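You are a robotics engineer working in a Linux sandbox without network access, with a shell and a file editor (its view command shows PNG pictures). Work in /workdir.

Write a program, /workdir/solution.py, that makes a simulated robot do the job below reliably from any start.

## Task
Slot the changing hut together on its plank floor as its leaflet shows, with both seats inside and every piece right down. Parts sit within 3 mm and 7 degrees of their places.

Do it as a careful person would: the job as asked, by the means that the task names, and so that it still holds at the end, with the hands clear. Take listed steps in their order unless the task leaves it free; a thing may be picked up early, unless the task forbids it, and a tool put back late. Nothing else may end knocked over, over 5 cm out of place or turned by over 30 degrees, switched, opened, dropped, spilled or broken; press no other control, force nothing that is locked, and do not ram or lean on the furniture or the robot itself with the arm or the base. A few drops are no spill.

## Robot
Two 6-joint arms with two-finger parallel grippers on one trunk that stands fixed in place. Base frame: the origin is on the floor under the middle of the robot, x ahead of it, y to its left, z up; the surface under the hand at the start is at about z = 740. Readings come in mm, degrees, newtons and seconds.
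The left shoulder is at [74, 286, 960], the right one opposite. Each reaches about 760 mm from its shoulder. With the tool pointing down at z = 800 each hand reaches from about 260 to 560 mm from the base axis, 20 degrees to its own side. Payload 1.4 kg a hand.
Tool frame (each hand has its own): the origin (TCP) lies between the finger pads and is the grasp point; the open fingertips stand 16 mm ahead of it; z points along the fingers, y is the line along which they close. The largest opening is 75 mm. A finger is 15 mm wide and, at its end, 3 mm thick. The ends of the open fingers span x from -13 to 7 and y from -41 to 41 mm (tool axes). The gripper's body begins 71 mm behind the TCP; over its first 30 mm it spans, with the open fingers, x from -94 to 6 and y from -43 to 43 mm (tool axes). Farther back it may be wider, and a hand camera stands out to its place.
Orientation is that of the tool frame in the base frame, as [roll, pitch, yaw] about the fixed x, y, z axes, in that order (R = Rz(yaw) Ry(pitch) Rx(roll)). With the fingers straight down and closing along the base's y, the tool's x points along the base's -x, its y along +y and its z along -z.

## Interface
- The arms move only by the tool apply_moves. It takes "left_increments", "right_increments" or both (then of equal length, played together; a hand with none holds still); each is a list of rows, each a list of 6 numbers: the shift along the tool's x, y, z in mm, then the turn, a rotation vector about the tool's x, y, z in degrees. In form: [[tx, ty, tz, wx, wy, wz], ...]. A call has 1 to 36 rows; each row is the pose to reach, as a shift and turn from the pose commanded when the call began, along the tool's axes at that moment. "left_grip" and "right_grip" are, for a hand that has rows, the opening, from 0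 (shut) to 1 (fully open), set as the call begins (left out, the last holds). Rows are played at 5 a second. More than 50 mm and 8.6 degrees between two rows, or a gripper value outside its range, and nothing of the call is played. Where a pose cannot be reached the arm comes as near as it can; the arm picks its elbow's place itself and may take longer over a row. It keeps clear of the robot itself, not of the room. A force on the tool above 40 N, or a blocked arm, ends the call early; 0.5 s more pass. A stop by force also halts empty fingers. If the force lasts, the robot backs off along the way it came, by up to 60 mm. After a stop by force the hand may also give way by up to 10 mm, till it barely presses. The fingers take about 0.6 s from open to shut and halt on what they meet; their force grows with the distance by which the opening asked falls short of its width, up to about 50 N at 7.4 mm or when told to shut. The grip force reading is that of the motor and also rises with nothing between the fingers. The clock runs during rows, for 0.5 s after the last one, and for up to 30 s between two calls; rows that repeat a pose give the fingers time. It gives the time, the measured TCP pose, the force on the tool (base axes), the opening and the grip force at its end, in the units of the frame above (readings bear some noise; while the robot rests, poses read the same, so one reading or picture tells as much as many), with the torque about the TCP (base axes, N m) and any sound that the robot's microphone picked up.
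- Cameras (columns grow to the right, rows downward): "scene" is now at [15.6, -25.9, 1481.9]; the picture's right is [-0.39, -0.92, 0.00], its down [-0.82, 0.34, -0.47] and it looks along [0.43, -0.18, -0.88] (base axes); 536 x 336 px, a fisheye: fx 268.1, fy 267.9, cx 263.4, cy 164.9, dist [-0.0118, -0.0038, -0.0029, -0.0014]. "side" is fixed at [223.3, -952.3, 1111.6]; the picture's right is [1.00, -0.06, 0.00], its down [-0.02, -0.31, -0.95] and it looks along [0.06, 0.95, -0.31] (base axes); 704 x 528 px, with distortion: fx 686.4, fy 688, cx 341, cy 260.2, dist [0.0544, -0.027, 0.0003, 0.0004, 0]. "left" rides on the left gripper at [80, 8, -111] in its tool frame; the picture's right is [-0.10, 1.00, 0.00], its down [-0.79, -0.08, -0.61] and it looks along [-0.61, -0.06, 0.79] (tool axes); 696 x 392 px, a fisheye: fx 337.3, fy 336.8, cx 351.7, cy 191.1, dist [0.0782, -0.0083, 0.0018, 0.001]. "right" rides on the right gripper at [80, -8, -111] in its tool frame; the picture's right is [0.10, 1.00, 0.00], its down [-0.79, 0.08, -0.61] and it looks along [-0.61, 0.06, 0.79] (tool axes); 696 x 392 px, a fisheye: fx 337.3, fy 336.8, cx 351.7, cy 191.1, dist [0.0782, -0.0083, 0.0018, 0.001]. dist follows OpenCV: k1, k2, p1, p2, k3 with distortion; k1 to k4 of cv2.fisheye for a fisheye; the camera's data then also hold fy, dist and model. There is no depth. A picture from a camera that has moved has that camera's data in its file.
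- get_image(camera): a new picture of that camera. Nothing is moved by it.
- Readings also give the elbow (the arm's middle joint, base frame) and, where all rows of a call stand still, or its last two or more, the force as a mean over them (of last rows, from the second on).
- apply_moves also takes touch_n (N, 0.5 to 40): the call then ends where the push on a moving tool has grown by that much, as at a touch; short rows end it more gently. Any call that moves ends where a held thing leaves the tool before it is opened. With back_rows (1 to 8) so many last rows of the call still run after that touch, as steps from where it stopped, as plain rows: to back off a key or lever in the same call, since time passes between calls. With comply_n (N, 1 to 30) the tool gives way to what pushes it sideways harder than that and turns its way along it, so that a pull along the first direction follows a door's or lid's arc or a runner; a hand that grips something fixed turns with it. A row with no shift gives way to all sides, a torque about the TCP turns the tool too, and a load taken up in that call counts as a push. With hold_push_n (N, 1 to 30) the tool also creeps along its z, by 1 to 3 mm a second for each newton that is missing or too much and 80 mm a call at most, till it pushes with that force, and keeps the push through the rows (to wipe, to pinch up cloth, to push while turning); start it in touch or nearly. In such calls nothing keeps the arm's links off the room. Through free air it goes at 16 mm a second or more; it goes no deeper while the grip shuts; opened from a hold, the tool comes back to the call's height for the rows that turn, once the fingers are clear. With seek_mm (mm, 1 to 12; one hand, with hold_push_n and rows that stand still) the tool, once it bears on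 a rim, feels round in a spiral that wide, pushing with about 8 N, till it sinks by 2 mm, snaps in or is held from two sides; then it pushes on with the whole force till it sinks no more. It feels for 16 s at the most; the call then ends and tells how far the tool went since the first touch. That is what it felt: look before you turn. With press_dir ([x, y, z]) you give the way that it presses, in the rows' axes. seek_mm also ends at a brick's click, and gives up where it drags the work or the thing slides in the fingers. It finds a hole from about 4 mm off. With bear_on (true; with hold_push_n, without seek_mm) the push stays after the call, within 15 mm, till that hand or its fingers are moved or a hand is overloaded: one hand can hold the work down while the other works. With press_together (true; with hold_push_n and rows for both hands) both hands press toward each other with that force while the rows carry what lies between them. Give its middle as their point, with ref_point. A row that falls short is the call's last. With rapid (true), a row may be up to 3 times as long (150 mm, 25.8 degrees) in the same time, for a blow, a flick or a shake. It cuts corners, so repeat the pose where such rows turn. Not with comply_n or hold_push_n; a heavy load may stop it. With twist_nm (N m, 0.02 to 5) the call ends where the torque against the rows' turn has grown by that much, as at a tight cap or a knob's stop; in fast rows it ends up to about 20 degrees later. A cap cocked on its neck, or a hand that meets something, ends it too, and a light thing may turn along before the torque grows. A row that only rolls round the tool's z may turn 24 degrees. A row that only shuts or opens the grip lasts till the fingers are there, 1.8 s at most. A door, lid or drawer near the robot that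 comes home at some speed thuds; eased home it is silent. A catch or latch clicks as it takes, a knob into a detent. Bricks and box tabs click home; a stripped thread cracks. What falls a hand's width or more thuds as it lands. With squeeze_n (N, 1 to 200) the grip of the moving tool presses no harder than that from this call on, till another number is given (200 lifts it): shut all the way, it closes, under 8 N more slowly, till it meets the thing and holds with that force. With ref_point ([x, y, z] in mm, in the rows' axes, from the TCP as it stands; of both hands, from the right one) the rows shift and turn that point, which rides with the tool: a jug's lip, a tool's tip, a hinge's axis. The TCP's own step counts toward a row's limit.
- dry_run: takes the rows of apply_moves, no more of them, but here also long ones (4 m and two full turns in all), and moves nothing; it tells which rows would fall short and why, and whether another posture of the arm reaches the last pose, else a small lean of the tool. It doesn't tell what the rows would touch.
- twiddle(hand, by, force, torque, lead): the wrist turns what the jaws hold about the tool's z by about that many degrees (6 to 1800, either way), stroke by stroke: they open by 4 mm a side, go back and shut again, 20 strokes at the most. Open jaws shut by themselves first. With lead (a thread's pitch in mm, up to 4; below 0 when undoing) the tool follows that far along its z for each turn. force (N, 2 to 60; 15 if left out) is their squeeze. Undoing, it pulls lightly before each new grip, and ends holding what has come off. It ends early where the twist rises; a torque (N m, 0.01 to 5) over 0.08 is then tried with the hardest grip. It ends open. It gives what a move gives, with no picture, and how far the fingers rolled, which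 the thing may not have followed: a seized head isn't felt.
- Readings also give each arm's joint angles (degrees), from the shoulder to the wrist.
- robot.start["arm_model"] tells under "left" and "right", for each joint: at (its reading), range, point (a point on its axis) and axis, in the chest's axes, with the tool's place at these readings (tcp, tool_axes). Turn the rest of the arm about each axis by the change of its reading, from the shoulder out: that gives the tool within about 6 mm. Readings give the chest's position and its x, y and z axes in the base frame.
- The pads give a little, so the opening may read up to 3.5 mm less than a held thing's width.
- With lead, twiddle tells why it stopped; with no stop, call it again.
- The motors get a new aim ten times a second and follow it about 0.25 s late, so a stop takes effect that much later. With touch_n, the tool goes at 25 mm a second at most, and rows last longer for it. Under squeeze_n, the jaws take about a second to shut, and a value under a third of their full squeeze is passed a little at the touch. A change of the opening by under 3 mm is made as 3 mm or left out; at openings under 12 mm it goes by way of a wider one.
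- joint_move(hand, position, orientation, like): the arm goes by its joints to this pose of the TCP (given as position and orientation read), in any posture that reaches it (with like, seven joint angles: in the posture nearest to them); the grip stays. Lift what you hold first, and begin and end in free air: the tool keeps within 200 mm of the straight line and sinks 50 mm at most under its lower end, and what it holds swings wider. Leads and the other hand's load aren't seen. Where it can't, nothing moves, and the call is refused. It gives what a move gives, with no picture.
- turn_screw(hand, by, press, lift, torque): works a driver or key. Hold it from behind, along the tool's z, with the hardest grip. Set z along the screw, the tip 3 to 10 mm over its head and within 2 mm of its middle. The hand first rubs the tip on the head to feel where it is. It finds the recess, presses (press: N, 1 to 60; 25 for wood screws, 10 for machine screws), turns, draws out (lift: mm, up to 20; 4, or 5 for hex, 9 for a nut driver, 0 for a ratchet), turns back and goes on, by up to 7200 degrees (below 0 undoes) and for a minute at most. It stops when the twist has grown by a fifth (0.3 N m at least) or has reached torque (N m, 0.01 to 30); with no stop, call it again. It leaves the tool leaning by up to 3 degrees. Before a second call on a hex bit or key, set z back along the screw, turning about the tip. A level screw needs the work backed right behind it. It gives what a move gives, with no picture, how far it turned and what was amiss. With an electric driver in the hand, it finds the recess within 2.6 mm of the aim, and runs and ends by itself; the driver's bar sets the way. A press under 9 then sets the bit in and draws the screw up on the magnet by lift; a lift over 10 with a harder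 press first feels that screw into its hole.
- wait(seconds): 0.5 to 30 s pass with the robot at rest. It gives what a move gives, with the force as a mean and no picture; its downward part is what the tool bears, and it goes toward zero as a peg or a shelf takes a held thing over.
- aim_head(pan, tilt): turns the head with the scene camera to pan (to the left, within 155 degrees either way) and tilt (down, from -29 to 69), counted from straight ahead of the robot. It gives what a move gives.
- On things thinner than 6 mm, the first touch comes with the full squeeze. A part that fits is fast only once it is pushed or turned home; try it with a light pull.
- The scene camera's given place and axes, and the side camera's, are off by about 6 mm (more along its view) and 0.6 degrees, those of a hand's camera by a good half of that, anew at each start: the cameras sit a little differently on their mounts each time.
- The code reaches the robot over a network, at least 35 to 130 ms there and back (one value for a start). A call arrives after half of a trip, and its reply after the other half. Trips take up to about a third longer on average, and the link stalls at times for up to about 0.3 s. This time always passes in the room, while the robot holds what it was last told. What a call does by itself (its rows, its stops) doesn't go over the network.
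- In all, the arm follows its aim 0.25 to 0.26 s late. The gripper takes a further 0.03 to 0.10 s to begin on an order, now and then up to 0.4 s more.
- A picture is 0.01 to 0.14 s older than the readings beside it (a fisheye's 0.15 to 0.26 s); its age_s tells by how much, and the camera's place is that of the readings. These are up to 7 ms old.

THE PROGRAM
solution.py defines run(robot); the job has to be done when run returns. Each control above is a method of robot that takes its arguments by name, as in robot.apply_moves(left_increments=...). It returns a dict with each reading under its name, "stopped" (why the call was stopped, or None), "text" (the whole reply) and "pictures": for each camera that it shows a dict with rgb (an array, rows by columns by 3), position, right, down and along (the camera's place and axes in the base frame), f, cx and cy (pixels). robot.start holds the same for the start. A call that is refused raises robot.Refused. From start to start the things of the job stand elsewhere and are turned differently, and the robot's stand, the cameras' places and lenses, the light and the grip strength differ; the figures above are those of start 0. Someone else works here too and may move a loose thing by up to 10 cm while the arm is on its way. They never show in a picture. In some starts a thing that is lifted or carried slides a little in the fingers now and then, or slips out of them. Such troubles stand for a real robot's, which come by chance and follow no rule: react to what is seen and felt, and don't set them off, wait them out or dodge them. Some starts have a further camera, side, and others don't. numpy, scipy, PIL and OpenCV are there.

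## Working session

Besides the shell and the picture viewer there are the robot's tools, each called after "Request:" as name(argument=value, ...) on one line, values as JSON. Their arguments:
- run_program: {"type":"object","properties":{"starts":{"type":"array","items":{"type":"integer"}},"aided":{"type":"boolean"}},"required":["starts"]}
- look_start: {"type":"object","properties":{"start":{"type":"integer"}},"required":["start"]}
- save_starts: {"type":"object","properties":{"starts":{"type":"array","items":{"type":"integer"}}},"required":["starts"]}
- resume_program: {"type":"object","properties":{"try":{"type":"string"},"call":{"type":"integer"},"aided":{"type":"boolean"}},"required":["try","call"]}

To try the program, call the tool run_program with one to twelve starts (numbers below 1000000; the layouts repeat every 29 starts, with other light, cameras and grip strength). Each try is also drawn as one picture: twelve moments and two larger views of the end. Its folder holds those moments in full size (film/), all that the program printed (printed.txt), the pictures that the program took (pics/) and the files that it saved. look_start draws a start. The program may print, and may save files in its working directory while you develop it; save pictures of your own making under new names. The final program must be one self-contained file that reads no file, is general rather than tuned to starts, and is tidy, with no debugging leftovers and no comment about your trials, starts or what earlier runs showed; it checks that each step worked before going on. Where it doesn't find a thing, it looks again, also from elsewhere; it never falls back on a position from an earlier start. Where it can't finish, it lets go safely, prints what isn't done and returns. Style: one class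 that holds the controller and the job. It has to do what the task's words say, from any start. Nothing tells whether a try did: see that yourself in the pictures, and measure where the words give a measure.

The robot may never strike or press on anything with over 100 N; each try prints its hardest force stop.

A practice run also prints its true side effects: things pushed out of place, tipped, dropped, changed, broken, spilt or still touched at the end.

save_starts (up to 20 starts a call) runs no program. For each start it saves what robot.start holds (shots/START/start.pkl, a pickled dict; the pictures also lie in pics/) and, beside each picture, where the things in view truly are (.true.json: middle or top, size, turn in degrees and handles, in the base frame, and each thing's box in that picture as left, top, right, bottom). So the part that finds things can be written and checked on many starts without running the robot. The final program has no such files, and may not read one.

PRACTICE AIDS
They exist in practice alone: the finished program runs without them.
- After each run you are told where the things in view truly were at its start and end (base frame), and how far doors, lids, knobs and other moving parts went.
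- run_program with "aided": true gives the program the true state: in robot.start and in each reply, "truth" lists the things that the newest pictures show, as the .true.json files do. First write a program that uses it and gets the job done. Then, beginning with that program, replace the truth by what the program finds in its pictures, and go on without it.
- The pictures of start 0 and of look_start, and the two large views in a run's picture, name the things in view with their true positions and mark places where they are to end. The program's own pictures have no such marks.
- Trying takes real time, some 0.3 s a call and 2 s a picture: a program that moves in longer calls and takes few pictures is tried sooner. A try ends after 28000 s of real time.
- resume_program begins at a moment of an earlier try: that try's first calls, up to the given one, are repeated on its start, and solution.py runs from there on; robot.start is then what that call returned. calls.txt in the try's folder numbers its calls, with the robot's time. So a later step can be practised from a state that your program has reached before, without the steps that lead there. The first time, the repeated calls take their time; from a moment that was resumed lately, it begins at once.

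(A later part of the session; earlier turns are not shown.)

Request:
run_program(starts=[146,126,124,142,120,121,129,131,138,139])

```text
start 146: the program ran to its end; ended at 3194 s after 1148 calls; force stops 0; side effects: none; picture: runs/032_start146/film.png
truly, at the start (base frame, mm): cabin seat middle [359.0, -307.0, 760.0], turned 157.0 degrees; cabin seat middle [334.0, -439.0, 760.0], turned -97.0 degrees; striped gable middle [570.0, 90.0, 809.0], turned 0.0 degrees; striped gable middle [570.0, 140.0, 809.0], turned 0.0 degrees; striped gable middle [570.0, 190.0, 809.0], turned 0.0 degrees; plain cabin wall middle [625.0, -325.0, 787.0], turned -90.0 degrees; doorway wall middle [578.0, -325.0, 787.0], turned -90.0 degrees; pink cabin door middle [455.0, 90.0, 783.0], turned 0.0 degrees; purple cabin door middle [455.0, 140.0, 783.0], turned 0.0 degrees; picket fence middle [375.0, 100.0, 772.0], turned -90.0 degrees; picket fence middle [375.0, 190.0, 772.0], turned -90.0 degrees; cabin roof middle [483.0, -439.0, 776.0], turned -86.0 degrees; pennant flag middle [455.0, 225.0, 779.0], turned 90.0 degrees; plank floor middle [510.0, -80.0, 754.0], turned -90.0 degrees; hut work board middle [490.0, -80.0, 750.0], turned -90.0 degrees
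truly, at the end (base frame, mm): cabin seat middle [534.0, -88.0, 765.0], turned 86.0 degrees; cabin seat middle [539.0, -18.0, 765.0], turned 86.0 degrees; striped gable middle [512.0, -123.0, 811.0], turned -4.0 degrees; striped gable middle [516.0, -53.0, 811.0], turned -4.0 degrees; striped gable middle [520.0, 17.0, 811.0], turned -4.0 degrees; plain cabin wall middle [556.0, -55.0, 800.0], turned -93.0 degrees; doorway wall middle [476.0, -50.0, 800.0], turned -94.0 degrees; pink cabin door middle [459.0, 2.0, 785.0], turned -4.0 degrees; purple cabin door middle [452.0, -104.0, 785.0], turned -4.0 degrees; picket fence middle [399.0, -117.0, 774.0], turned -94.0 degrees; picket fence middle [408.0, 27.0, 774.0], turned -93.0 degrees; cabin roof middle [511.0, 68.0, 832.0], turned 98.0 degrees; pennant flag middle [427.0, 241.0, 760.0], turned 177.0 degrees
The flag: the roof has moved.
The flag: the roof is not to be seen.
The roof: it is no longer where it was seen.
FAILED roof
The flag: the fingers missed it.
The flag: the flag is not to be seen.
FAILED flag
Not in place: roof, flag.

start 126: the program ran to its end; ended at 1366 s after 490 calls; force stops 0; side effects: none; picture: runs/032_start126/film.png
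truly, at the start (base frame, mm): cabin seat middle [292.0, -330.0, 760.0], turned 178.0 degrees; cabin seat middle [284.0, -507.0, 749.0], turned 157.0 degrees; striped gable middle [520.0, 40.0, 809.0], turned 0.0 degrees; striped gable middle [520.0, 90.0, 809.0], turned 0.0 degrees; striped gable middle [520.0, 140.0, 809.0], turned 0.0 degrees; plain cabin wall middle [575.0, -375.0, 787.0], turned -90.0 degrees; doorway wall middle [528.0, -375.0, 787.0], turned -90.0 degrees; pink cabin door middle [405.0, 40.0, 783.0], turned 0.0 degrees; purple cabin door middle [405.0, 90.0, 783.0], turned 0.0 degrees; picket fence middle [325.0, 50.0, 772.0], turned -90.0 degrees; picket fence middle [325.0, 140.0, 772.0], turned -90.0 degrees; cabin roof middle [422.0, -375.0, 776.0], turned -90.0 degrees; pennant flag middle [405.0, 175.0, 779.0], turned 90.0 degrees; plank floor middle [460.0, -130.0, 754.0], turned -90.0 degrees; hut work board middle [440.0, -130.0, 750.0], turned -90.0 degrees
truly, at the end (base frame, mm): cabin seat middle [511.0, -95.0, 765.0], turned 90.0 degrees; cabin seat middle [511.0, -164.0, 765.0], turned 90.0 degrees; striped gable middle [491.0, -200.0, 811.0], turned -1.0 degrees; striped gable middle [491.0, -130.0, 811.0], turned -1.0 degrees; striped gable middle [491.0, -60.0, 811.0], turned -1.0 degrees; plain cabin wall middle [531.0, -130.0, 800.0], turned -90.0 degrees; doorway wall middle [451.0, -129.0, 800.0], turned -90.0 degrees; pink cabin door middle [430.0, -79.0, 785.0], turned 0.0 degrees; purple cabin door middle [430.0, -183.0, 785.0], turned 1.0 degrees; picket fence middle [378.0, -202.0, 774.0], turned -90.0 degrees; picket fence middle [378.0, -58.0, 774.0], turned -90.0 degrees; cabin roof middle [491.0, -129.0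, 858.0], turned -90.0 degrees; pennant flag middle [491.0, -145.0, 905.0], turned -88.0 degrees; tower staircase middle [575.0, -650.0, 775.0], turned -90.0 degrees
The pink door: it does not sit right.
The hut is built.

start 124: the program ran to its end; ended at 1572 s after 586 calls; force stops 0; side effects: none; picture: runs/032_start124/film.png
truly, at the start (base frame, mm): cabin seat middle [223.0, -181.0, 760.0], turned 177.0 degrees; cabin seat middle [216.0, -314.0, 749.0], turned -14.0 degrees; striped gable middle [420.0, 240.0, 809.0], turned 0.0 degrees; striped gable middle [420.0, 290.0, 809.0], turned 0.0 degrees; striped gable middle [420.0, 340.0, 809.0], turned 0.0 degrees; plain cabin wall middle [475.0, -175.0, 787.0], turned -90.0 degrees; doorway wall middle [428.0, -175.0, 787.0], turned -90.0 degrees; pink cabin door middle [305.0, 240.0, 783.0], turned 0.0 degrees; purple cabin door middle [305.0, 290.0, 783.0], turned 0.0 degrees; picket fence middle [225.0, 250.0, 772.0], turned -90.0 degrees; picket fence middle [225.0, 340.0, 772.0], turned -90.0 degrees; cabin roof middle [322.0, -175.0, 776.0], turned -90.0 degrees; pennant flag middle [305.0, 375.0, 779.0], turned 90.0 degrees; plank floor middle [360.0, 70.0, 754.0], turned -90.0 degrees; hut work board middle [340.0, 70.0, 750.0], turned -90.0 degrees; changing hut leaflet middle [678.0, 13.0, 873.0], turned -78.0 degrees
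truly, at the end (base frame, mm): cabin seat middle [411.0, 106.0, 765.0], turned 91.0 degrees; cabin seat middle [411.0, 36.0, 765.0], turned -89.0 degrees; striped gable middle [390.0, 1.0, 811.0], turned 0.0 degrees; striped gable middle [390.0, 72.0, 811.0], turned 0.0 degrees; striped gable middle [390.0, 141.0, 811.0], turned 0.0 degrees; plain cabin wall middle [431.0, 71.0, 800.0], turned -90.0 degrees; doorway wall middle [351.0, 71.0, 800.0], turned -90.0 degrees; pink cabin door middle [330.0, 123.0, 785.0], turned 0.0 degrees; purple cabin door middle [330.0, 17.0, 785.0], turned 0.0 degrees; picket fence middle [278.0, -2.0, 774.0], turned -90.0 degrees; picket fence middle [278.0, 143.0, 774.0], turned -90.0 degrees; cabin roof middle [390.0, 72.0, 858.0], turned -90.0 degrees; pennant flag middle [391.0, 56.0, 905.0], turned -85.0 degrees; tower staircase middle [475.0, -450.0, 775.0], turned -90.0 degrees; slide tower middle [475.0, -530.0, 781.0], turned -90.0 degrees; striped lifebuoy middle [425.0, -595.0, 746.0], turned -90.0 degrees
The flag: it does not sit right.
The hut is built.

start 142: the program ran to its end; ended at 1413 s after 506 calls; force stops 0; side effects: none; picture: runs/032_start142/film.png
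truly, at the start (base frame, mm): cabin seat middle [241.0, -255.0, 760.0], turned 41.0 degrees; cabin seat middle [319.0, -408.0, 749.0], turned 164.0 degrees; striped gable middle [470.0, 140.0, 809.0], turned 0.0 degrees; striped gable middle [470.0, 190.0, 809.0], turned 0.0 degrees; striped gable middle [470.0, 240.0, 809.0], turned 0.0 degrees; plain cabin wall middle [525.0, -275.0, 787.0], turned -90.0 degrees; doorway wall middle [478.0, -275.0, 787.0], turned -90.0 degrees; pink cabin door middle [355.0, 140.0, 783.0], turned 0.0 degrees; purple cabin door middle [355.0, 190.0, 783.0], turned 0.0 degrees; picket fence middle [275.0, 150.0, 772.0], turned -90.0 degrees; picket fence middle [275.0, 240.0, 772.0], turned -90.0 degrees; cabin roof middle [372.0, -275.0, 776.0], turned -90.0 degrees; pennant flag middle [355.0, 275.0, 779.0], turned 90.0 degrees; plank floor middle [410.0, -30.0, 754.0], turned -90.0 degrees; hut work board middle [390.0, -30.0, 750.0], turned -90.0 degrees; changing hut leaflet middle [717.0, 7.0, 873.0], turned -84.0 degrees
truly, at the end (base frame, mm): cabin seat middle [461.0, 6.0, 765.0], turned -90.0 degrees; cabin seat middle [461.0, -64.0, 765.0], turned -90.0 degrees; striped gable middle [441.0, -99.0, 811.0], turned 0.0 degrees; striped gable middle [440.0, -29.0, 811.0], turned 0.0 degrees; striped gable middle [440.0, 41.0, 811.0], turned 0.0 degrees; plain cabin wall middle [481.0, -29.0, 800.0], turned -90.0 degrees; doorway wall middle [400.0, -29.0, 800.0], turned -90.0 degrees; pink cabin door middle [380.0, 24.0, 785.0], turned 0.0 degrees; purple cabin door middle [380.0, -82.0, 785.0], turned 0.0 degrees; picket fence middle [328.0, -101.0, 774.0], turned -90.0 degrees; picket fence middle [328.0, 42.0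, 774.0], turned -90.0 degrees; cabin roof middle [440.0, -29.0, 858.0], turned -90.0 degrees; pennant flag middle [440.0, -44.0, 905.0], turned -94.0 degrees; tower staircase middle [525.0, -550.0, 775.0], turned -90.0 degrees; slide tower middle [525.0, -630.0, 781.0], turned -90.0 degrees; striped lifebuoy middle [475.0, -695.0, 746.0], turned -90.0 degrees
The flag: it does not sit right.
The hut is built.

start 120: the program ran to its end; ended at 1298 s after 498 calls; force stops 0; side effects: none; picture: runs/032_start120/film.png
truly, at the start (base frame, mm): cabin seat middle [190.0, -244.0, 760.0], turned 71.0 degrees; cabin seat middle [192.0, -341.0, 760.0], turned 103.0 degrees; striped gable middle [420.0, 90.0, 809.0], turned 0.0 degrees; striped gable middle [420.0, 140.0, 809.0], turned 0.0 degrees; striped gable middle [420.0, 190.0, 809.0], turned 0.0 degrees; plain cabin wall middle [475.0, -325.0, 787.0], turned -90.0 degrees; doorway wall middle [428.0, -325.0, 787.0], turned -90.0 degrees; pink cabin door middle [305.0, 90.0, 783.0], turned 0.0 degrees; purple cabin door middle [305.0, 140.0, 783.0], turned 0.0 degrees; picket fence middle [225.0, 100.0, 772.0], turned -90.0 degrees; picket fence middle [225.0, 190.0, 772.0], turned -90.0 degrees; cabin roof middle [331.0, -340.0, 776.0], turned -94.0 degrees; pennant flag middle [305.0, 225.0, 779.0], turned 90.0 degrees; plank floor middle [360.0, -80.0, 754.0], turned -90.0 degrees; hut work board middle [340.0, -80.0, 750.0], turned -90.0 degrees; changing hut leaflet middle [635.0, -192.0, 873.0], turned -96.0 degrees
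truly, at the end (base frame, mm): cabin seat middle [412.0, -114.0, 765.0], turned 90.0 degrees; cabin seat middle [411.0, -44.0, 765.0], turned 90.0 degrees; striped gable middle [391.0, -150.0, 811.0], turned 1.0 degrees; striped gable middle [391.0, -79.0, 811.0], turned 1.0 degrees; striped gable middle [390.0, -10.0, 811.0], turned 0.0 degrees; plain cabin wall middle [431.0, -79.0, 800.0], turned -90.0 degrees; doorway wall middle [351.0, -80.0, 800.0], turned -90.0 degrees; pink cabin door middle [330.0, -27.0, 785.0], turned 0.0 degrees; purple cabin door middle [331.0, -133.0, 785.0], turned 1.0 degrees; picket fence middle [279.0, -152.0, 774.0], turned -90.0 degrees; picket fence middle [278.0, -8.0, 774.0], turned -90.0 degrees; cabin roof middle [391.0, -79.0, 858.0], turned -90.0 degrees; pennant flag middle [391.0, -95.0, 905.0], turned -90.0 degrees; tower staircase middle [475.0, -600.0, 775.0], turned -90.0 degrees; slide tower middle [475.0, -680.0, 781.0], turned -90.0 degrees; striped lifebuoy middle [425.0, -745.0, 746.0], turned -90.0 degrees
The flag: it does not sit right.
The hut is built.

start 121: the program ran to its end; ended at 1226 s after 466 calls; force stops 0; side effects: none; picture: runs/032_start121/film.png
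truly, at the start (base frame, mm): cabin seat middle [219.0, -224.0, 760.0], turned -148.0 degrees; cabin seat middle [215.0, -405.0, 760.0], turned -90.0 degrees; striped gable middle [420.0, 40.0, 809.0], turned 0.0 degrees; striped gable middle [420.0, 90.0, 809.0], turned 0.0 degrees; striped gable middle [420.0, 140.0, 809.0], turned 0.0 degrees; plain cabin wall middle [475.0, -375.0, 787.0], turned -90.0 degrees; doorway wall middle [428.0, -375.0, 787.0], turned -90.0 degrees; pink cabin door middle [305.0, 40.0, 783.0], turned 0.0 degrees; purple cabin door middle [305.0, 90.0, 783.0], turned 0.0 degrees; picket fence middle [225.0, 50.0, 772.0], turned -90.0 degrees; picket fence middle [225.0, 140.0, 772.0], turned -90.0 degrees; cabin roof middle [322.0, -375.0, 776.0], turned -90.0 degrees; pennant flag middle [305.0, 175.0, 779.0], turned 90.0 degrees; plank floor middle [360.0, -130.0, 754.0], turned -90.0 degrees; hut work board middle [340.0, -130.0, 750.0], turned -90.0 degrees; changing hut leaflet middle [667.0, -202.0, 873.0], turned -79.0 degrees
truly, at the end (base frame, mm): cabin seat middle [411.0, -94.0, 765.0], turned 90.0 degrees; cabin seat middle [411.0, -164.0, 765.0], turned -91.0 degrees; striped gable middle [391.0, -200.0, 811.0], turned 0.0 degrees; striped gable middle [391.0, -130.0, 811.0], turned 0.0 degrees; striped gable middle [390.0, -60.0, 811.0], turned 0.0 degrees; plain cabin wall middle [431.0, -130.0, 800.0], turned -90.0 degrees; doorway wall middle [351.0, -130.0, 800.0], turned -90.0 degrees; pink cabin door middle [330.0, -77.0, 785.0], turned 0.0 degrees; purple cabin door middle [330.0, -183.0, 785.0], turned 0.0 degrees; picket fence middle [278.0, -202.0, 774.0], turned -90.0 degrees; picket fence middle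 [278.0, -58.0, 774.0], turned -90.0 degrees; cabin roof middle [391.0, -130.0, 858.0], turned -90.0 degrees; pennant flag middle [392.0, -144.0, 906.0], turned -87.0 degrees; tower staircase middle [475.0, -650.0, 775.0], turned -90.0 degrees; plank floor middle [361.0, -130.0, 754.0], turned -90.0 degrees; slide tower middle [475.0, -730.0, 781.0], turned -90.0 degrees
The hut is built.

start 129: the program ran to its end; ended at 1321 s after 507 calls; force stops 0; side effects: none; picture: runs/032_start129/film.png
truly, at the start (base frame, mm): cabin seat middle [369.0, -163.0, 760.0], turned 146.0 degrees; cabin seat middle [365.0, -305.0, 760.0], turned -90.0 degrees; striped gable middle [570.0, 140.0, 809.0], turned 0.0 degrees; striped gable middle [570.0, 190.0, 809.0], turned 0.0 degrees; striped gable middle [570.0, 240.0, 809.0], turned 0.0 degrees; plain cabin wall middle [625.0, -275.0, 787.0], turned -90.0 degrees; doorway wall middle [578.0, -275.0, 787.0], turned -90.0 degrees; pink cabin door middle [455.0, 140.0, 783.0], turned 0.0 degrees; purple cabin door middle [455.0, 190.0, 783.0], turned 0.0 degrees; picket fence middle [375.0, 150.0, 772.0], turned -90.0 degrees; picket fence middle [375.0, 240.0, 772.0], turned -90.0 degrees; cabin roof middle [472.0, -275.0, 776.0], turned -90.0 degrees; pennant flag middle [455.0, 275.0, 779.0], turned 90.0 degrees; plank floor middle [510.0, -30.0, 754.0], turned -90.0 degrees; hut work board middle [490.0, -30.0, 750.0], turned -90.0 degrees
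truly, at the end (base frame, mm): cabin seat middle [533.0, -3.0, 765.0], turned 87.0 degrees; cabin seat middle [529.0, -73.0, 765.0], turned 86.0 degrees; striped gable middle [506.0, -106.0, 811.0], turned -4.0 degrees; striped gable middle [511.0, -36.0, 811.0], turned -4.0 degrees; striped gable middle [516.0, 33.0, 811.0], turned -4.0 degrees; plain cabin wall middle [551.0, -39.0, 800.0], turned -94.0 degrees; doorway wall middle [471.0, -34.0, 800.0], turned -94.0 degrees; pink cabin door middle [454.0, 20.0, 785.0], turned -5.0 degrees; purple cabin door middle [447.0, -86.0, 785.0], turned -5.0 degrees; picket fence middle [393.0, -101.0, 774.0], turned -94.0 degrees; picket fence middle [404.0, 43.0, 774.0], turned -94.0 degrees; cabin roof middle [511.0, -36.0, 858.0], turned -94.0 degrees; pennant flag middle [509.0, -51.0, 905.0], turned -99.0 degrees
The flag: it does not sit right.
The hut is built.

start 131: the program ran to its end; ended at 1322 s after 522 calls; force stops 0; side effects: none; picture: runs/032_start131/film.png
truly, at the start (base frame, mm): cabin seat middle [216.0, -116.0, 760.0], turned 113.0 degrees; cabin seat middle [190.0, -243.0, 760.0], turned 16.0 degrees; striped gable middle [420.0, 190.0, 809.0], turned 0.0 degrees; striped gable middle [420.0, 240.0, 809.0], turned 0.0 degrees; striped gable middle [420.0, 290.0, 809.0], turned 0.0 degrees; plain cabin wall middle [475.0, -225.0, 787.0], turned -90.0 degrees; doorway wall middle [428.0, -225.0, 787.0], turned -90.0 degrees; pink cabin door middle [305.0, 190.0, 783.0], turned 0.0 degrees; purple cabin door middle [305.0, 240.0, 783.0], turned 0.0 degrees; picket fence middle [225.0, 200.0, 772.0], turned -90.0 degrees; picket fence middle [225.0, 290.0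, 772.0], turned -90.0 degrees; cabin roof middle [322.0, -225.0, 776.0], turned -90.0 degrees; pennant flag middle [305.0, 325.0, 779.0], turned 90.0 degrees; plank floor middle [360.0, 20.0, 754.0], turned -90.0 degrees; hut work board middle [340.0, 20.0, 750.0], turned -90.0 degrees; changing hut leaflet middle [630.0, -30.0, 873.0], turned -85.0 degrees
truly, at the end (base frame, mm): cabin seat middle [410.0, 56.0, 765.0], turned 90.0 degrees; cabin seat middle [411.0, -14.0, 765.0], turned -90.0 degrees; striped gable middle [391.0, -49.0, 811.0], turned -1.0 degrees; striped gable middle [391.0, 21.0, 811.0], turned 0.0 degrees; striped gable middle [391.0, 91.0, 811.0], turned -1.0 degrees; plain cabin wall middle [431.0, 21.0, 800.0], turned -90.0 degrees; doorway wall middle [351.0, 21.0, 800.0], turned -90.0 degrees; pink cabin door middle [330.0, 74.0, 785.0], turned -1.0 degrees; purple cabin door middle [330.0, -32.0, 785.0], turned 0.0 degrees; picket fence middle [278.0, -51.0, 774.0], turned -90.0 degrees; picket fence middle [278.0, 93.0, 774.0], turned -90.0 degrees; cabin roof middle [391.0, 21.0, 858.0], turned -90.0 degrees; pennant flag middle [391.0, 6.0, 905.0], turned -87.0 degrees; tower staircase middle [475.0, -500.0, 775.0], turned -90.0 degrees; slide tower middle [475.0, -580.0, 781.0], turned -90.0 degrees; striped lifebuoy middle [425.0, -645.0, 746.0], turned -90.0 degrees
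The flag: it does not sit right.
The hut is built.

start 138: the program ran to its end; ended at 1249 s after 486 calls; force stops 0; side effects: none; picture: runs/032_start138/film.png
truly, at the start (base frame, mm): cabin seat middle [290.0, -184.0, 760.0], turned 104.0 degrees; cabin seat middle [303.0, -300.0, 760.0], turned -122.0 degrees; striped gable middle [520.0, 90.0, 809.0], turned 0.0 degrees; striped gable middle [520.0, 140.0, 809.0], turned 0.0 degrees; striped gable middle [520.0, 190.0, 809.0], turned 0.0 degrees; plain cabin wall middle [575.0, -325.0, 787.0], turned -90.0 degrees; doorway wall middle [528.0, -325.0, 787.0], turned -90.0 degrees; pink cabin door middle [405.0, 90.0, 783.0], turned 0.0 degrees; purple cabin door middle [405.0, 140.0, 783.0], turned 0.0 degrees; picket fence middle [325.0, 100.0, 772.0], turned -90.0 degrees; picket fence middle [325.0, 190.0, 772.0], turned -90.0 degrees; cabin roof middle [422.0, -325.0, 776.0], turned -90.0 degrees; pennant flag middle [405.0, 225.0, 779.0], turned 90.0 degrees; plank floor middle [460.0, -80.0, 754.0], turned -90.0 degrees; hut work board middle [440.0, -80.0, 750.0], turned -90.0 degrees
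truly, at the end (base frame, mm): cabin seat middle [511.0, -44.0, 765.0], turned -90.0 degrees; cabin seat middle [511.0, -114.0, 765.0], turned 90.0 degrees; striped gable middle [491.0, -149.0, 811.0], turned 0.0 degrees; striped gable middle [491.0, -79.0, 811.0], turned 0.0 degrees; striped gable middle [491.0, -9.0, 811.0], turned 0.0 degrees; plain cabin wall middle [531.0, -79.0, 800.0], turned -90.0 degrees; doorway wall middle [451.0, -79.0, 800.0], turned -90.0 degrees; pink cabin door middle [430.0, -26.0, 785.0], turned -1.0 degrees; purple cabin door middle [430.0, -133.0, 785.0], turned 0.0 degrees; picket fence middle [378.0, -152.0, 774.0], turned -90.0 degrees; picket fence middle [378.0, -7.0, 774.0], turned -90.0 degrees; cabin roof middle [491.0, -78.0, 858.0], turned -90.0 degrees; pennant flag middle [490.0, -93.0, 905.0], turned -91.0 degrees; tower staircase middle [575.0, -600.0, 775.0], turned -90.0 degrees
The flag: it does not sit right.
The hut is built.

start 139: the program ran to its end; ended at 1208 s after 476 calls; force stops 0; side effects: none; picture: runs/032_start139/film.png
truly, at the start (base frame, mm): cabin seat middle [212.0, -47.0, 760.0], turned 28.0 degrees; cabin seat middle [186.0, -125.0, 760.0], turned 135.0 degrees; striped gable middle [420.0, 240.0, 809.0], turned 0.0 degrees; striped gable middle [420.0, 290.0, 809.0], turned 0.0 degrees; striped gable middle [420.0, 340.0, 809.0], turned 0.0 degrees; plain cabin wall middle [475.0, -175.0, 787.0], turned -90.0 degrees; doorway wall middle [428.0, -175.0, 787.0], turned -90.0 degrees; pink cabin door middle [305.0, 240.0, 783.0], turned 0.0 degrees; purple cabin door middle [305.0, 290.0, 783.0], turned 0.0 degrees; picket fence middle [225.0, 250.0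, 772.0], turned -90.0 degrees; picket fence middle [225.0, 340.0, 772.0], turned -90.0 degrees; cabin roof middle [322.0, -175.0, 776.0], turned -90.0 degrees; pennant flag middle [305.0, 375.0, 779.0], turned 90.0 degrees; plank floor middle [360.0, 70.0, 754.0], turned -90.0 degrees; hut work board middle [340.0, 70.0, 750.0], turned -90.0 degrees; changing hut leaflet middle [664.0, 53.0, 873.0], turned -99.0 degrees
truly, at the end (base frame, mm): cabin seat middle [410.0, 105.0, 765.0], turned -90.0 degrees; cabin seat middle [411.0, 35.0, 765.0], turned 90.0 degrees; striped gable middle [391.0, 0.0, 811.0], turned 0.0 degrees; striped gable middle [391.0, 70.0, 811.0], turned 0.0 degrees; striped gable middle [391.0, 140.0, 811.0], turned 0.0 degrees; plain cabin wall middle [431.0, 70.0, 800.0], turned -90.0 degrees; doorway wall middle [351.0, 70.0, 800.0], turned -90.0 degrees; pink cabin door middle [330.0, 123.0, 785.0], turned 0.0 degrees; purple cabin door middle [330.0, 17.0, 785.0], turned 0.0 degrees; picket fence middle [278.0, -2.0, 774.0], turned -90.0 degrees; picket fence middle [278.0, 142.0, 774.0], turned -90.0 degrees; cabin roof middle [391.0, 70.0, 858.0], turned -90.0 degrees; pennant flag middle [390.0, 54.0, 905.0], turned -94.0 degrees; tower staircase middle [475.0, -450.0, 775.0], turned -90.0 degrees; slide tower middle [475.0, -530.0, 781.0], turned -90.0 degrees; striped lifebuoy middle [425.0, -595.0, 746.0], turned -90.0 degrees
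The flag: it does not sit right.
The hut is built.
```

```bash
cd /workdir; grep -n "PLAN\|TROUBLE\|FAILED\|DONE\|!!" runs/032_start146/trace.txt | cut -c1-190 | sed -n 1,70p
```

```text
43:[  116| 217] PLAN c44 seat right final=True cost 2.0 w20 from [-176.3 -358.6   19.1] y83 p-20 r-0 to [50.0 35.3 23.0] y-90 p-20 r0 (14.9s)
64:[  207| 360] DONE seat 96 floor [-1.0  0.8  0.0  0.0  0.0  0.1]
65:[  207| 363] PLAN c72 seat right final=True cost 1.0 w20 from [-151.2 -226.6   18.5] y-23 p-5 r-0 to [ 49.1 -34.2  23.0] y-90 p-5 r0 (2.5s)
86:[  282| 495] DONE seat 76 floor [-0.9 -0.0  0.0  0.0  0.0  0.1]
87:[  282| 497] PLAN c101 gable right final=True cost 4.0 w3 from [ 45.0 170.0  78.0] y0 p55 r0 to [ 14.3 -70.0  80.0] y0 p55 r-0 (2.1s)
115:[  368| 677] DONE gable 86 floor [ 0.5  0.4  0.0  0.0  0.0 -0.0]
116:[  368| 680] PLAN c138 gable left final=True cost 2.7 w3 from [ 60.0 220.0  88.0] y0 p50 r0 to [30.5  0.4 90.0] y-0 p50 r-0 (2.8s)
143:[  449| 855] DONE gable 80 floor [ 0.6  0.4  0.0  0.0  0.0 -0.0]
144:[  449| 859] PLAN c174 gable left final=True cost 1.7 w3 from [ 60.0 270.0  88.0] y0 p35 r0 to [30.7 70.4 90.0] y-0 p35 r-0 (4.0s)
163:[  507| 976] DONE gable 58 floor [0.8 0.3 0.0 0.0 0.0 0.0]
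164:[  507|1044] PLAN c199 plain wall right final=True cost 5.5 w3 from [ 115.0 -195.0   60.0] y90 p45 r0 to [70.8 50.3 73.0] y90 p45 r-0 (68.5s)
203:[  670|1491] DONE plain wall 163 floor [0.4 1.5 0.0 0.0 0.0 0.1]
204:[  670|1511] PLAN c254 doorway wall right final=True cost 1.5 w3 from [  62.9 -224.7   52.2] y91 p20 r-4 to [-9.6 21.5 66.0] y90 p20 r0 (20.1s)
236:[  791|1833] DONE doorway wall 121 floor [0.6 0.7 0.0 0.0 0.0 0.0]
237:[  791|1837] PLAN c297 purple door left final=True cost 2.5 w3 from [-66.0 220.0  50.0] y0 p45 r0 to [-41.4 -52.3  52.0] y0 p45 r-0 (4.0s)
257:[  863|1968] DONE purple door 72 floor [ 1.3 -0.3  0.0  0.0  0.0  0.1]
258:[  863|1971] PLAN c323 pink door left final=True cost 1.5 w3 from [-66.0 170.0  50.0] y0 p30 r0 to [-40.8  52.6  52.0] y0 p30 r-0 (3.4s)
284:[  945|2133] DONE pink door 82 floor [ 1.1  0.2  0.0  0.0  0.0 -0.1]
285:[  945|2134] PLAN c358 fence right final=True cost 0.7 w3 from [-135.0  180.0   22.0] y90 p20 r0 to [-82.0 -71.7  24.0] y90 p20 r-0 (1.3s)
305:[ 1016|2257] DONE fence 71 floor [0.8 0.4 0.0 0.0 0.0 0.1]
306:[ 1016|2259] PLAN c384 fence left final=True cost 0.0 w3 from [-135.0  270.0   22.0] y-90 p10 r0 to [-82.2  72.3  24.0] y-90 p10 r0 (1.3s)
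326:[ 1083|2388] DONE fence 67 floor [0.6 0.2 0.0 0.0 0.0 0.0]
327:[ 1083|2391] PLAN c410 roof right final=True cost 2.3 w14 from [ -26.4 -358.0   45.7] y-86 p45 r-0 to [ 30.6   0.9 127.0] y90 p45 r0 (3.4s)
350:[ 1165|2492] DONE roof 82 floor [1.0 0.9 0.0 0.0 0.0 0.0]
351:[ 1165|2502] PLAN c439 flag left final=False cost 0.0 w6 from [-55.0 292.7  24.9] y-90 p29 r0 to [-55.0 288.7  25.0] y90 p27 r0 (9.8s)
367:[ 1231|2594] PLAN c458 flag left final=True cost 2.3 w6 from [-56.5 288.3  24.8] y-88 p57 r2 to [ 29.8   0.2 151.1] y-90 p58 r0 (3.9s)
386:[ 1301|2758] TROUBLE The flag: the roof has moved.
438:[ 1404|2943] TROUBLE The flag: the roof is not to be seen.
515:[ 1623|3157] PLAN c612 roof right final=True cost 3.3 w14 from [ 12.2 174.3  59.5] y38 p45 r-0 to [ 29.4  14.2 126.8] y90 p45 r0 (11.9s)
521:[ 1652|3176] TROUBLE The roof: it is no longer where it was seen.
586:[ 1830|3365] PLAN c680 roof right final=True cost 3.7 w14 from [ -2.5 163.1  59.6] y37 p35 r0 to [ 29.2  -6.5 126.8] y90 p35 r0 (11.3s)
592:[ 1858|3386] TROUBLE The roof: it is no longer where it was seen.
656:[ 2034|3563] PLAN c748 roof right final=True cost 2.7 w14 from [ 38.9 197.2  61.7] y40 p46 r-3 to [ 29.3  33.5 126.8] y90 p50 r0 (11.8s)
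662:[ 2060|3589] TROUBLE The roof: it is no longer where it was seen.
726:[ 2236|3760] PLAN c816 roof right final=True cost 4.3 w14 from [ 18.0 174.2  67.9] y38 p39 r1 to [ 29.2  -6.4 126.8] y90 p45 r0 (11.6s)
732:[ 2262|3777] TROUBLE The roof: it is no longer where it was seen.
733:[ 2262|3777] FAILED roof
734:[ 2262|3779] PLAN c821 flag left final=True cost 2.7 w6 from [-58.9 288.0  55.1] y-87 p65 r1 to [ 28.7  29.5 149.5] y-90 p63 r-0 (2.0s)
749:[ 2307|3806] TROUBLE The flag: the fingers missed it.
828:[ 2520|3985] TROUBLE The flag: the flag is not to be seen.
908:[ 2741|4163] TROUBLE The flag: the flag is not to be seen.
988:[ 2963|4341] TROUBLE The flag: the flag is not to be seen.
1068:[ 3185|4519] TROUBLE The flag: the flag is not to be seen.
1069:[ 3185|4519] FAILED flag
```

View /workdir/runs/032_start146/film.png

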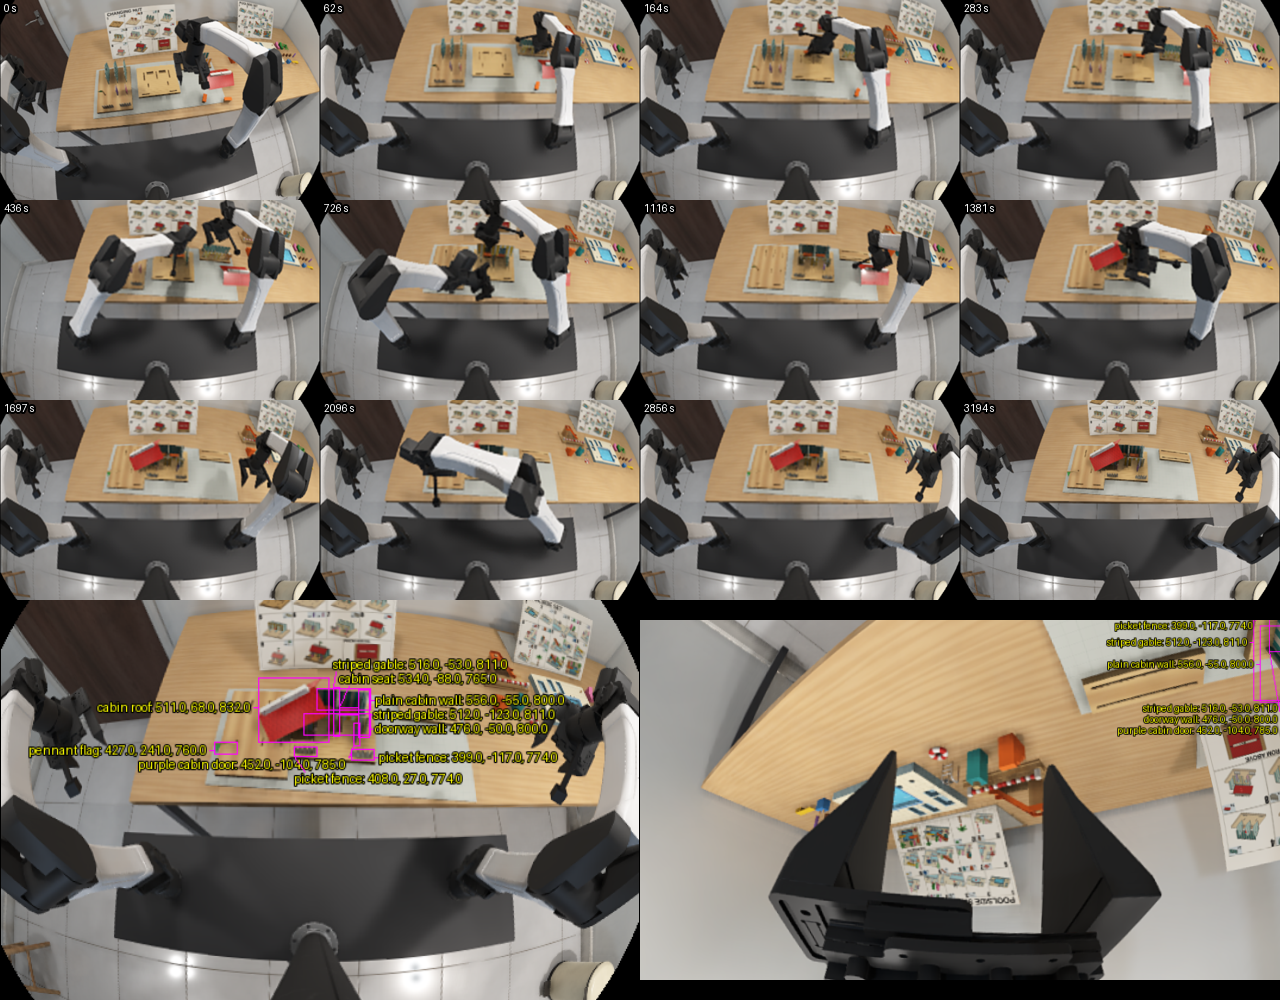

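```bash
cd /workdir; sed -n 345,440p runs/032_start146/trace.txt | grep -v opening | sed -E 's/^\[ *([0-9]+)\|[ 0-9]*\]/\1/; s/  +/ /g; s/\[ /[/g; s/ \([0-9.]+s\)//' | cut -c1-250 | head -70
```

```text
1152 look#375 c433 l 0.94/346,0.82/417 [0.0 -0.1 0.3 -0.0 -0.0 0.0] r 0.96/140,0.00/0 [0.3 -0.8 0.5 -0.1 0.2 0.2] | 0.76/542 inhand [0.2 -0.0 -0.4 -0.0 -0.1 -0.0] togoal [0.5 -0.8 -1.5 -0.2 -0.4 0.1]
1152 centre
1158 glide c436 e63 off [-1.2 -1.4 0.3] F [-6.1 0.1 -1.8]
1158 look#379 c438 l 0.95/346,0.88/421 [-0.3 0.1 0.1 0.0 0.0 0.0] r 0.90/168,1.00/23 [-2.0 0.7 0.6 -0.2 0.0 -0.5] | 0.78/517 moved [-0.9 -0.1 0.6 0.2 0.1 -0.0] togoal [-0.2 -1.0 -0.9 0.0 -0.4 0.0]
1165 DONE roof 82 floor [1.0 0.9 0.0 0.0 0.0 0.0]
1165 PLAN c439 flag left final=False cost 0.0 w6 from [-55.0 292.7 24.9] y-90 p29 r0 to [-55.0 288.7 25.0] y90 p27 r0
1172 route right -> [-195.7 -380.6 279.7] y-36 p27 r0 top 280
1179 route left -> [-55.0 321.7 77.4] y-90 p29 r0 top 274
1185 look#384 c443 l 0.90/715,0.95/82,R0.69/16 [-0.8 0.8 -0.7 -0.0 -0.1 -0.1] | 1.00/56 moved [0.2 -0.1 -0.3 0.0 0.5 -0.0] togoal [-0.2 0.1 -0.3 -10.1 0.1 179.7]
1188 glide c444 e102 off [-0.4 2.2 -0.2] F [-1.2 0.5 0.1]
1191 glide c445 e103 off [-1.5 2.9 -0.8] F [-2.8 0.6 -0.2]
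1193 glide c446 e101 off [-3.0 0.5 -3.1] F [-1.3 -0.7 -1.0]
1196 glide c447 e102 off [-0.2 2.6 -0.8] F [-1.4 0.4 -0.7]
1199 shut c448 gap 5.2
1201 shut c449 gap 5.0
1224 glide c455 e86 off [-1.6 0.7 -2.7] F [1.5 0.2 -0.2]
1224 FIND flag
1226 route left -> [-49.5 274.6 114.3] y0 p-10 r-0 top 114
1231 look#399 c458 l 0.95/306,0.96/405,R0.68/166 [-0.3 -1.4 0.1 -0.1 -0.1 -0.2] | 0.71/42 moved [-0.1 -0.8 -0.2 1.0 0.6 3.8] togoal [-0.1 -0.8 -0.2 1.0 0.6 3.8]
1231 PLAN c458 flag left final=True cost 2.3 w6 from [-56.5 288.3 24.8] y-88 p57 r2 to [29.8 0.2 151.1] y-90 p58 r0
1237 route left -> [-60.5 338.7 57.1] y-88 p57 r2 top 114
1243 look#402 c461 l 0.80/654,0.96/67,R0.74/35 [-0.9 -0.0 0.7 -0.5 -0.2 0.1] | 1.00/45 moved [0.0 0.3 0.1 0.4 -0.0 -0.0] togoal [-284.1 -84.8 -136.2 1.4 0.6 3.8]
1246 glide c462 e103 off [-2.2 2.1 -1.7] F [-4.3 -0.1 0.7]
1249 glide c463 e105 off [-1.0 1.1 -1.1] F [-1.1 0.3 0.5]
1253 shut c464 gap 5.2
1255 shut c465 gap 4.8
1258 glide c467 e104 off [-0.7 0.1 -2.4] F [2.1 2.0 -1.8] togoal [-285.1 -84.9 -110.6 1.4 0.5 3.8]
1258 route left -> [29.6 1.1 180.1] y-90 p58 r0 top 200
1263 vantage [-166.5 55.0 123.4] y55 p40 r0
1277 look#412 c472 r 0.80/338,0.81/219 [0.8 0.7 0.2 -0.1 -0.0 -0.1] l? 0.75/51,0.00/0 [1.5 -0.6 -0.1 0.1 -0.2 -0.3] | 0.77/366 moved [0.3 0.2 -1.1 -0.3 0.4 0.2] togoal [1.7 -0.2 -48.5 -0.2 -2.0 0.2]
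1277 look#413 c474 r 0.79/328,0.82/200,R0.57/227 [-0.0 -0.0 -0.0 0.1 0.0 0.0] l 0.78/59,0.00/0,R0.99/134 [-0.1 0.1 -0.5 -0.1 -0.0 -0.1] | 1.00/66 inhand [-4.9 -0.2 1.8 0.1 2.2 -0.1] togoal [-1.7 -2.6 25.1 -1.3 2.2 -0.3]
1284 glide c475 e52 off [0.2 -0.4 -8.3] F [4.3 -2.6 -0.5] togoal [-0.6 0.1 19.7 -0.3 0.6 0.1]
1287 glide c476 e56 off [0.5 -1.5 -4.2] F [1.5 -0.2 -0.9] togoal [1.5 0.5 0.8 0.0 -0.1 -0.3]
1287 look#416 c478 r 0.79/320,0.83/203 [-0.1 -0.0 0.4 -0.1 -0.0 -0.1] l? 0.74/53,0.00/0 [0.9 -0.7 0.5 0.0 -0.1 -0.2] | 0.51/458 moved [2.1 -0.2 -0.3 -0.2 0.1 0.1] togoal [1.6 -0.3 -48.5 -0.4 -1.9 0.2]
1287 look#417 c480 r 0.79/323,0.82/208,R0.63/215 [-0.0 -0.3 0.0 -0.0 0.0 0.0] l? 0.74/50,0.00/0,R0.43/227 [-0.2 -0.0 0.2 -0.0 -0.0 0.0] | 1.00/34 inhand [-0.2 0.2 -0.1 -0.0 -0.0 0.0] togoal [-0.3 -0.1 0.3 -0.1 -0.2 -0.2]
1287 centre
1293 look#419 c483 r 0.78/322,0.80/206 [-0.2 -0.1 -0.1 -0.0 -0.1 0.0] l? 0.76/45,0.00/0 [0.0 0.0 0.0 0.0 0.0 0.0] | 0.50/481 moved [-0.0 0.0 0.0 -0.0 -0.0 0.0] togoal [1.6 -0.3 -48.5 -0.4 -1.9 0.2]
1301 TROUBLE The flag: the roof has moved.
1303 shut c485 gap 4.8
1303 FIND roof
1304 route left -> [-245.9 512.4 273.9] y39 p23 r0 top 274
1310 route right -> [-58.3 11.0 220.3] y-0 p20 r0 top 282
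1315 look#425 c489 r 0.71/562,0.29/93 [-1.0 -0.5 -0.2 -0.1 0.1 0.0] | 0.16/281 moved [0.0 -0.5 -0.0 -0.0 -0.0 0.0] togoal [1.6 -0.3 -48.5 -0.4 -1.9 0.2]
1315 spot roof False
1319 route right -> [-121.3 -187.7 140.5] y0 p-10 r-0 top 221
1322 look#428 c492 r 0.82/442,0.00/0 [-1.2 -0.5 -0.3 0.2 -0.0 0.1] | 0.17/87 moved [0.0 0.0 0.0 0.0 0.0 0.0] togoal [1.6 -0.3 -48.5 -0.4 -1.9 0.2]
1322 spot roof False
1325 route right -> [-161.3 -347.7 140.5] y0 p-10 r-0 top 141
1328 look#431 c495 r 0.96/184,0.00/0 [-0.4 0.7 0.5 0.1 -0.1 0.0] | 0.16/139 moved [0.0 0.0 0.0 -0.0 -0.0 0.0] togoal [1.6 -0.3 -48.5 -0.4 -1.9 0.2]
1328 spot roof False
1330 route right -> [-151.3 -47.7 140.5] y-0 p-10 r0 top 140
1334 look#434 c498 r 0.82/606,0.00/0 [-1.3 -0.2 -0.3 0.0 -0.1 0.0] | 0.00/42 moved [0.0 0.0 0.0 0.0 0.0 0.0] togoal [1.6 -0.3 -48.5 -0.4 -1.9 0.2]
1334 spot roof False
1337 route right -> [-31.4 -317.7 140.4] y-0 p-8 r-0 top 142
1341 look#437 c501 r 1.00/262,0.00/0 [-1.7 -2.0 0.8 -0.2 -0.2 0.0] | 0.09/111 moved [0.0 0.1 0.0 -0.0 -0.0 0.0] togoal [1.6 -0.3 -48.5 -0.4 -1.9 0.2]
1341 spot roof False
1343 route right -> [-35.8 -107.7 175.7] y-0 p5 r0 top 176
1346 look#440 c504 r 0.77/517,0.00/0 [-0.3 0.8 -0.4 0.1 0.4 -0.1] | 0.10/237 moved [-0.0 -0.0 -0.0 0.0 0.0 0.0] togoal [1.6 -0.3 -48.5 -0.4 -1.9 0.2]
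1346 spot roof False
1349 route right -> [-181.3 -237.7 140.5] y-0 p-10 r0 top 176
1352 look#443 c507 r 0.77/269,0.00/0 [-0.9 -0.2 -1.0 0.1 0.3 0.0] | 0.15/65 moved [-0.0 -0.0 -0.0 0.0 0.0 0.0] togoal [1.6 -0.3 -48.5 -0.4 -1.9 0.2]
1352 spot roof False
1355 route right -> [-111.3 -407.7 140.5] y0 p-10 r-0 top 145
1358 look#446 c510 r 1.00/202,0.00/0 [0.1 0.5 1.0 0.1 -0.6 0.0] | 0.23/83 moved [0.1 0.2 0.0 -0.0 -0.0 0.0] togoal [1.6 -0.3 -48.5 -0.4 -1.9 0.2]
1358 spot roof False
1360 route right -> [-11.9 -79.8 220.3] y70 p20 r-0 top 220
1364 look#449 c513 r 0.60/221,0.00/0 [-1.2 -1.0 -0.3 -0.3 0.2 -0.0] | 0.27/341 moved [-0.0 -0.0 -0.0 0.0 0.0 0.0] togoal [1.6 -0.3 -48.5 -0.4 -1.9 0.2]
1364 spot roof False
1368 route right -> [-125.4 -206.4 140.5] y70 p-10 r0 top 221
1371 look#452 c516 r 1.00/421,0.00/0 [-0.7 0.0 -0.1 -0.1 0.0 0.0] | 1.00/7 moved [-0.0 -0.0 -0.0 0.0 0.0 0.0] togoal [1.6 -0.3 -48.5 -0.4 -1.9 0.2]
```

```bash
cd /workdir; python3 dev/vis.py 032_start146 419l 419r -d; grep -h -E "look.*\| [0-9.]+/[0-9]+ moved .*togoal \[ *-?[0-9.]+ +-?[0-9.]+ +-4[789]\." runs/03[012]_*/trace.txt | grep -E " [lr]\?? .* [lr]\?? " | sed -E 's/.*\| ([0-9.]+)\/.*/\1/' | sort -n | awk '{a[NR]=$1} END{print NR, a[1],a[2],a[3],a[5],a[int(NR*.1)],a[int(NR*.25)],a[int(NR*.5)],a[NR]}'
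```

```text
169 0.50 0.51 0.52 0.53 0.67 0.79 0.82 0.90
```

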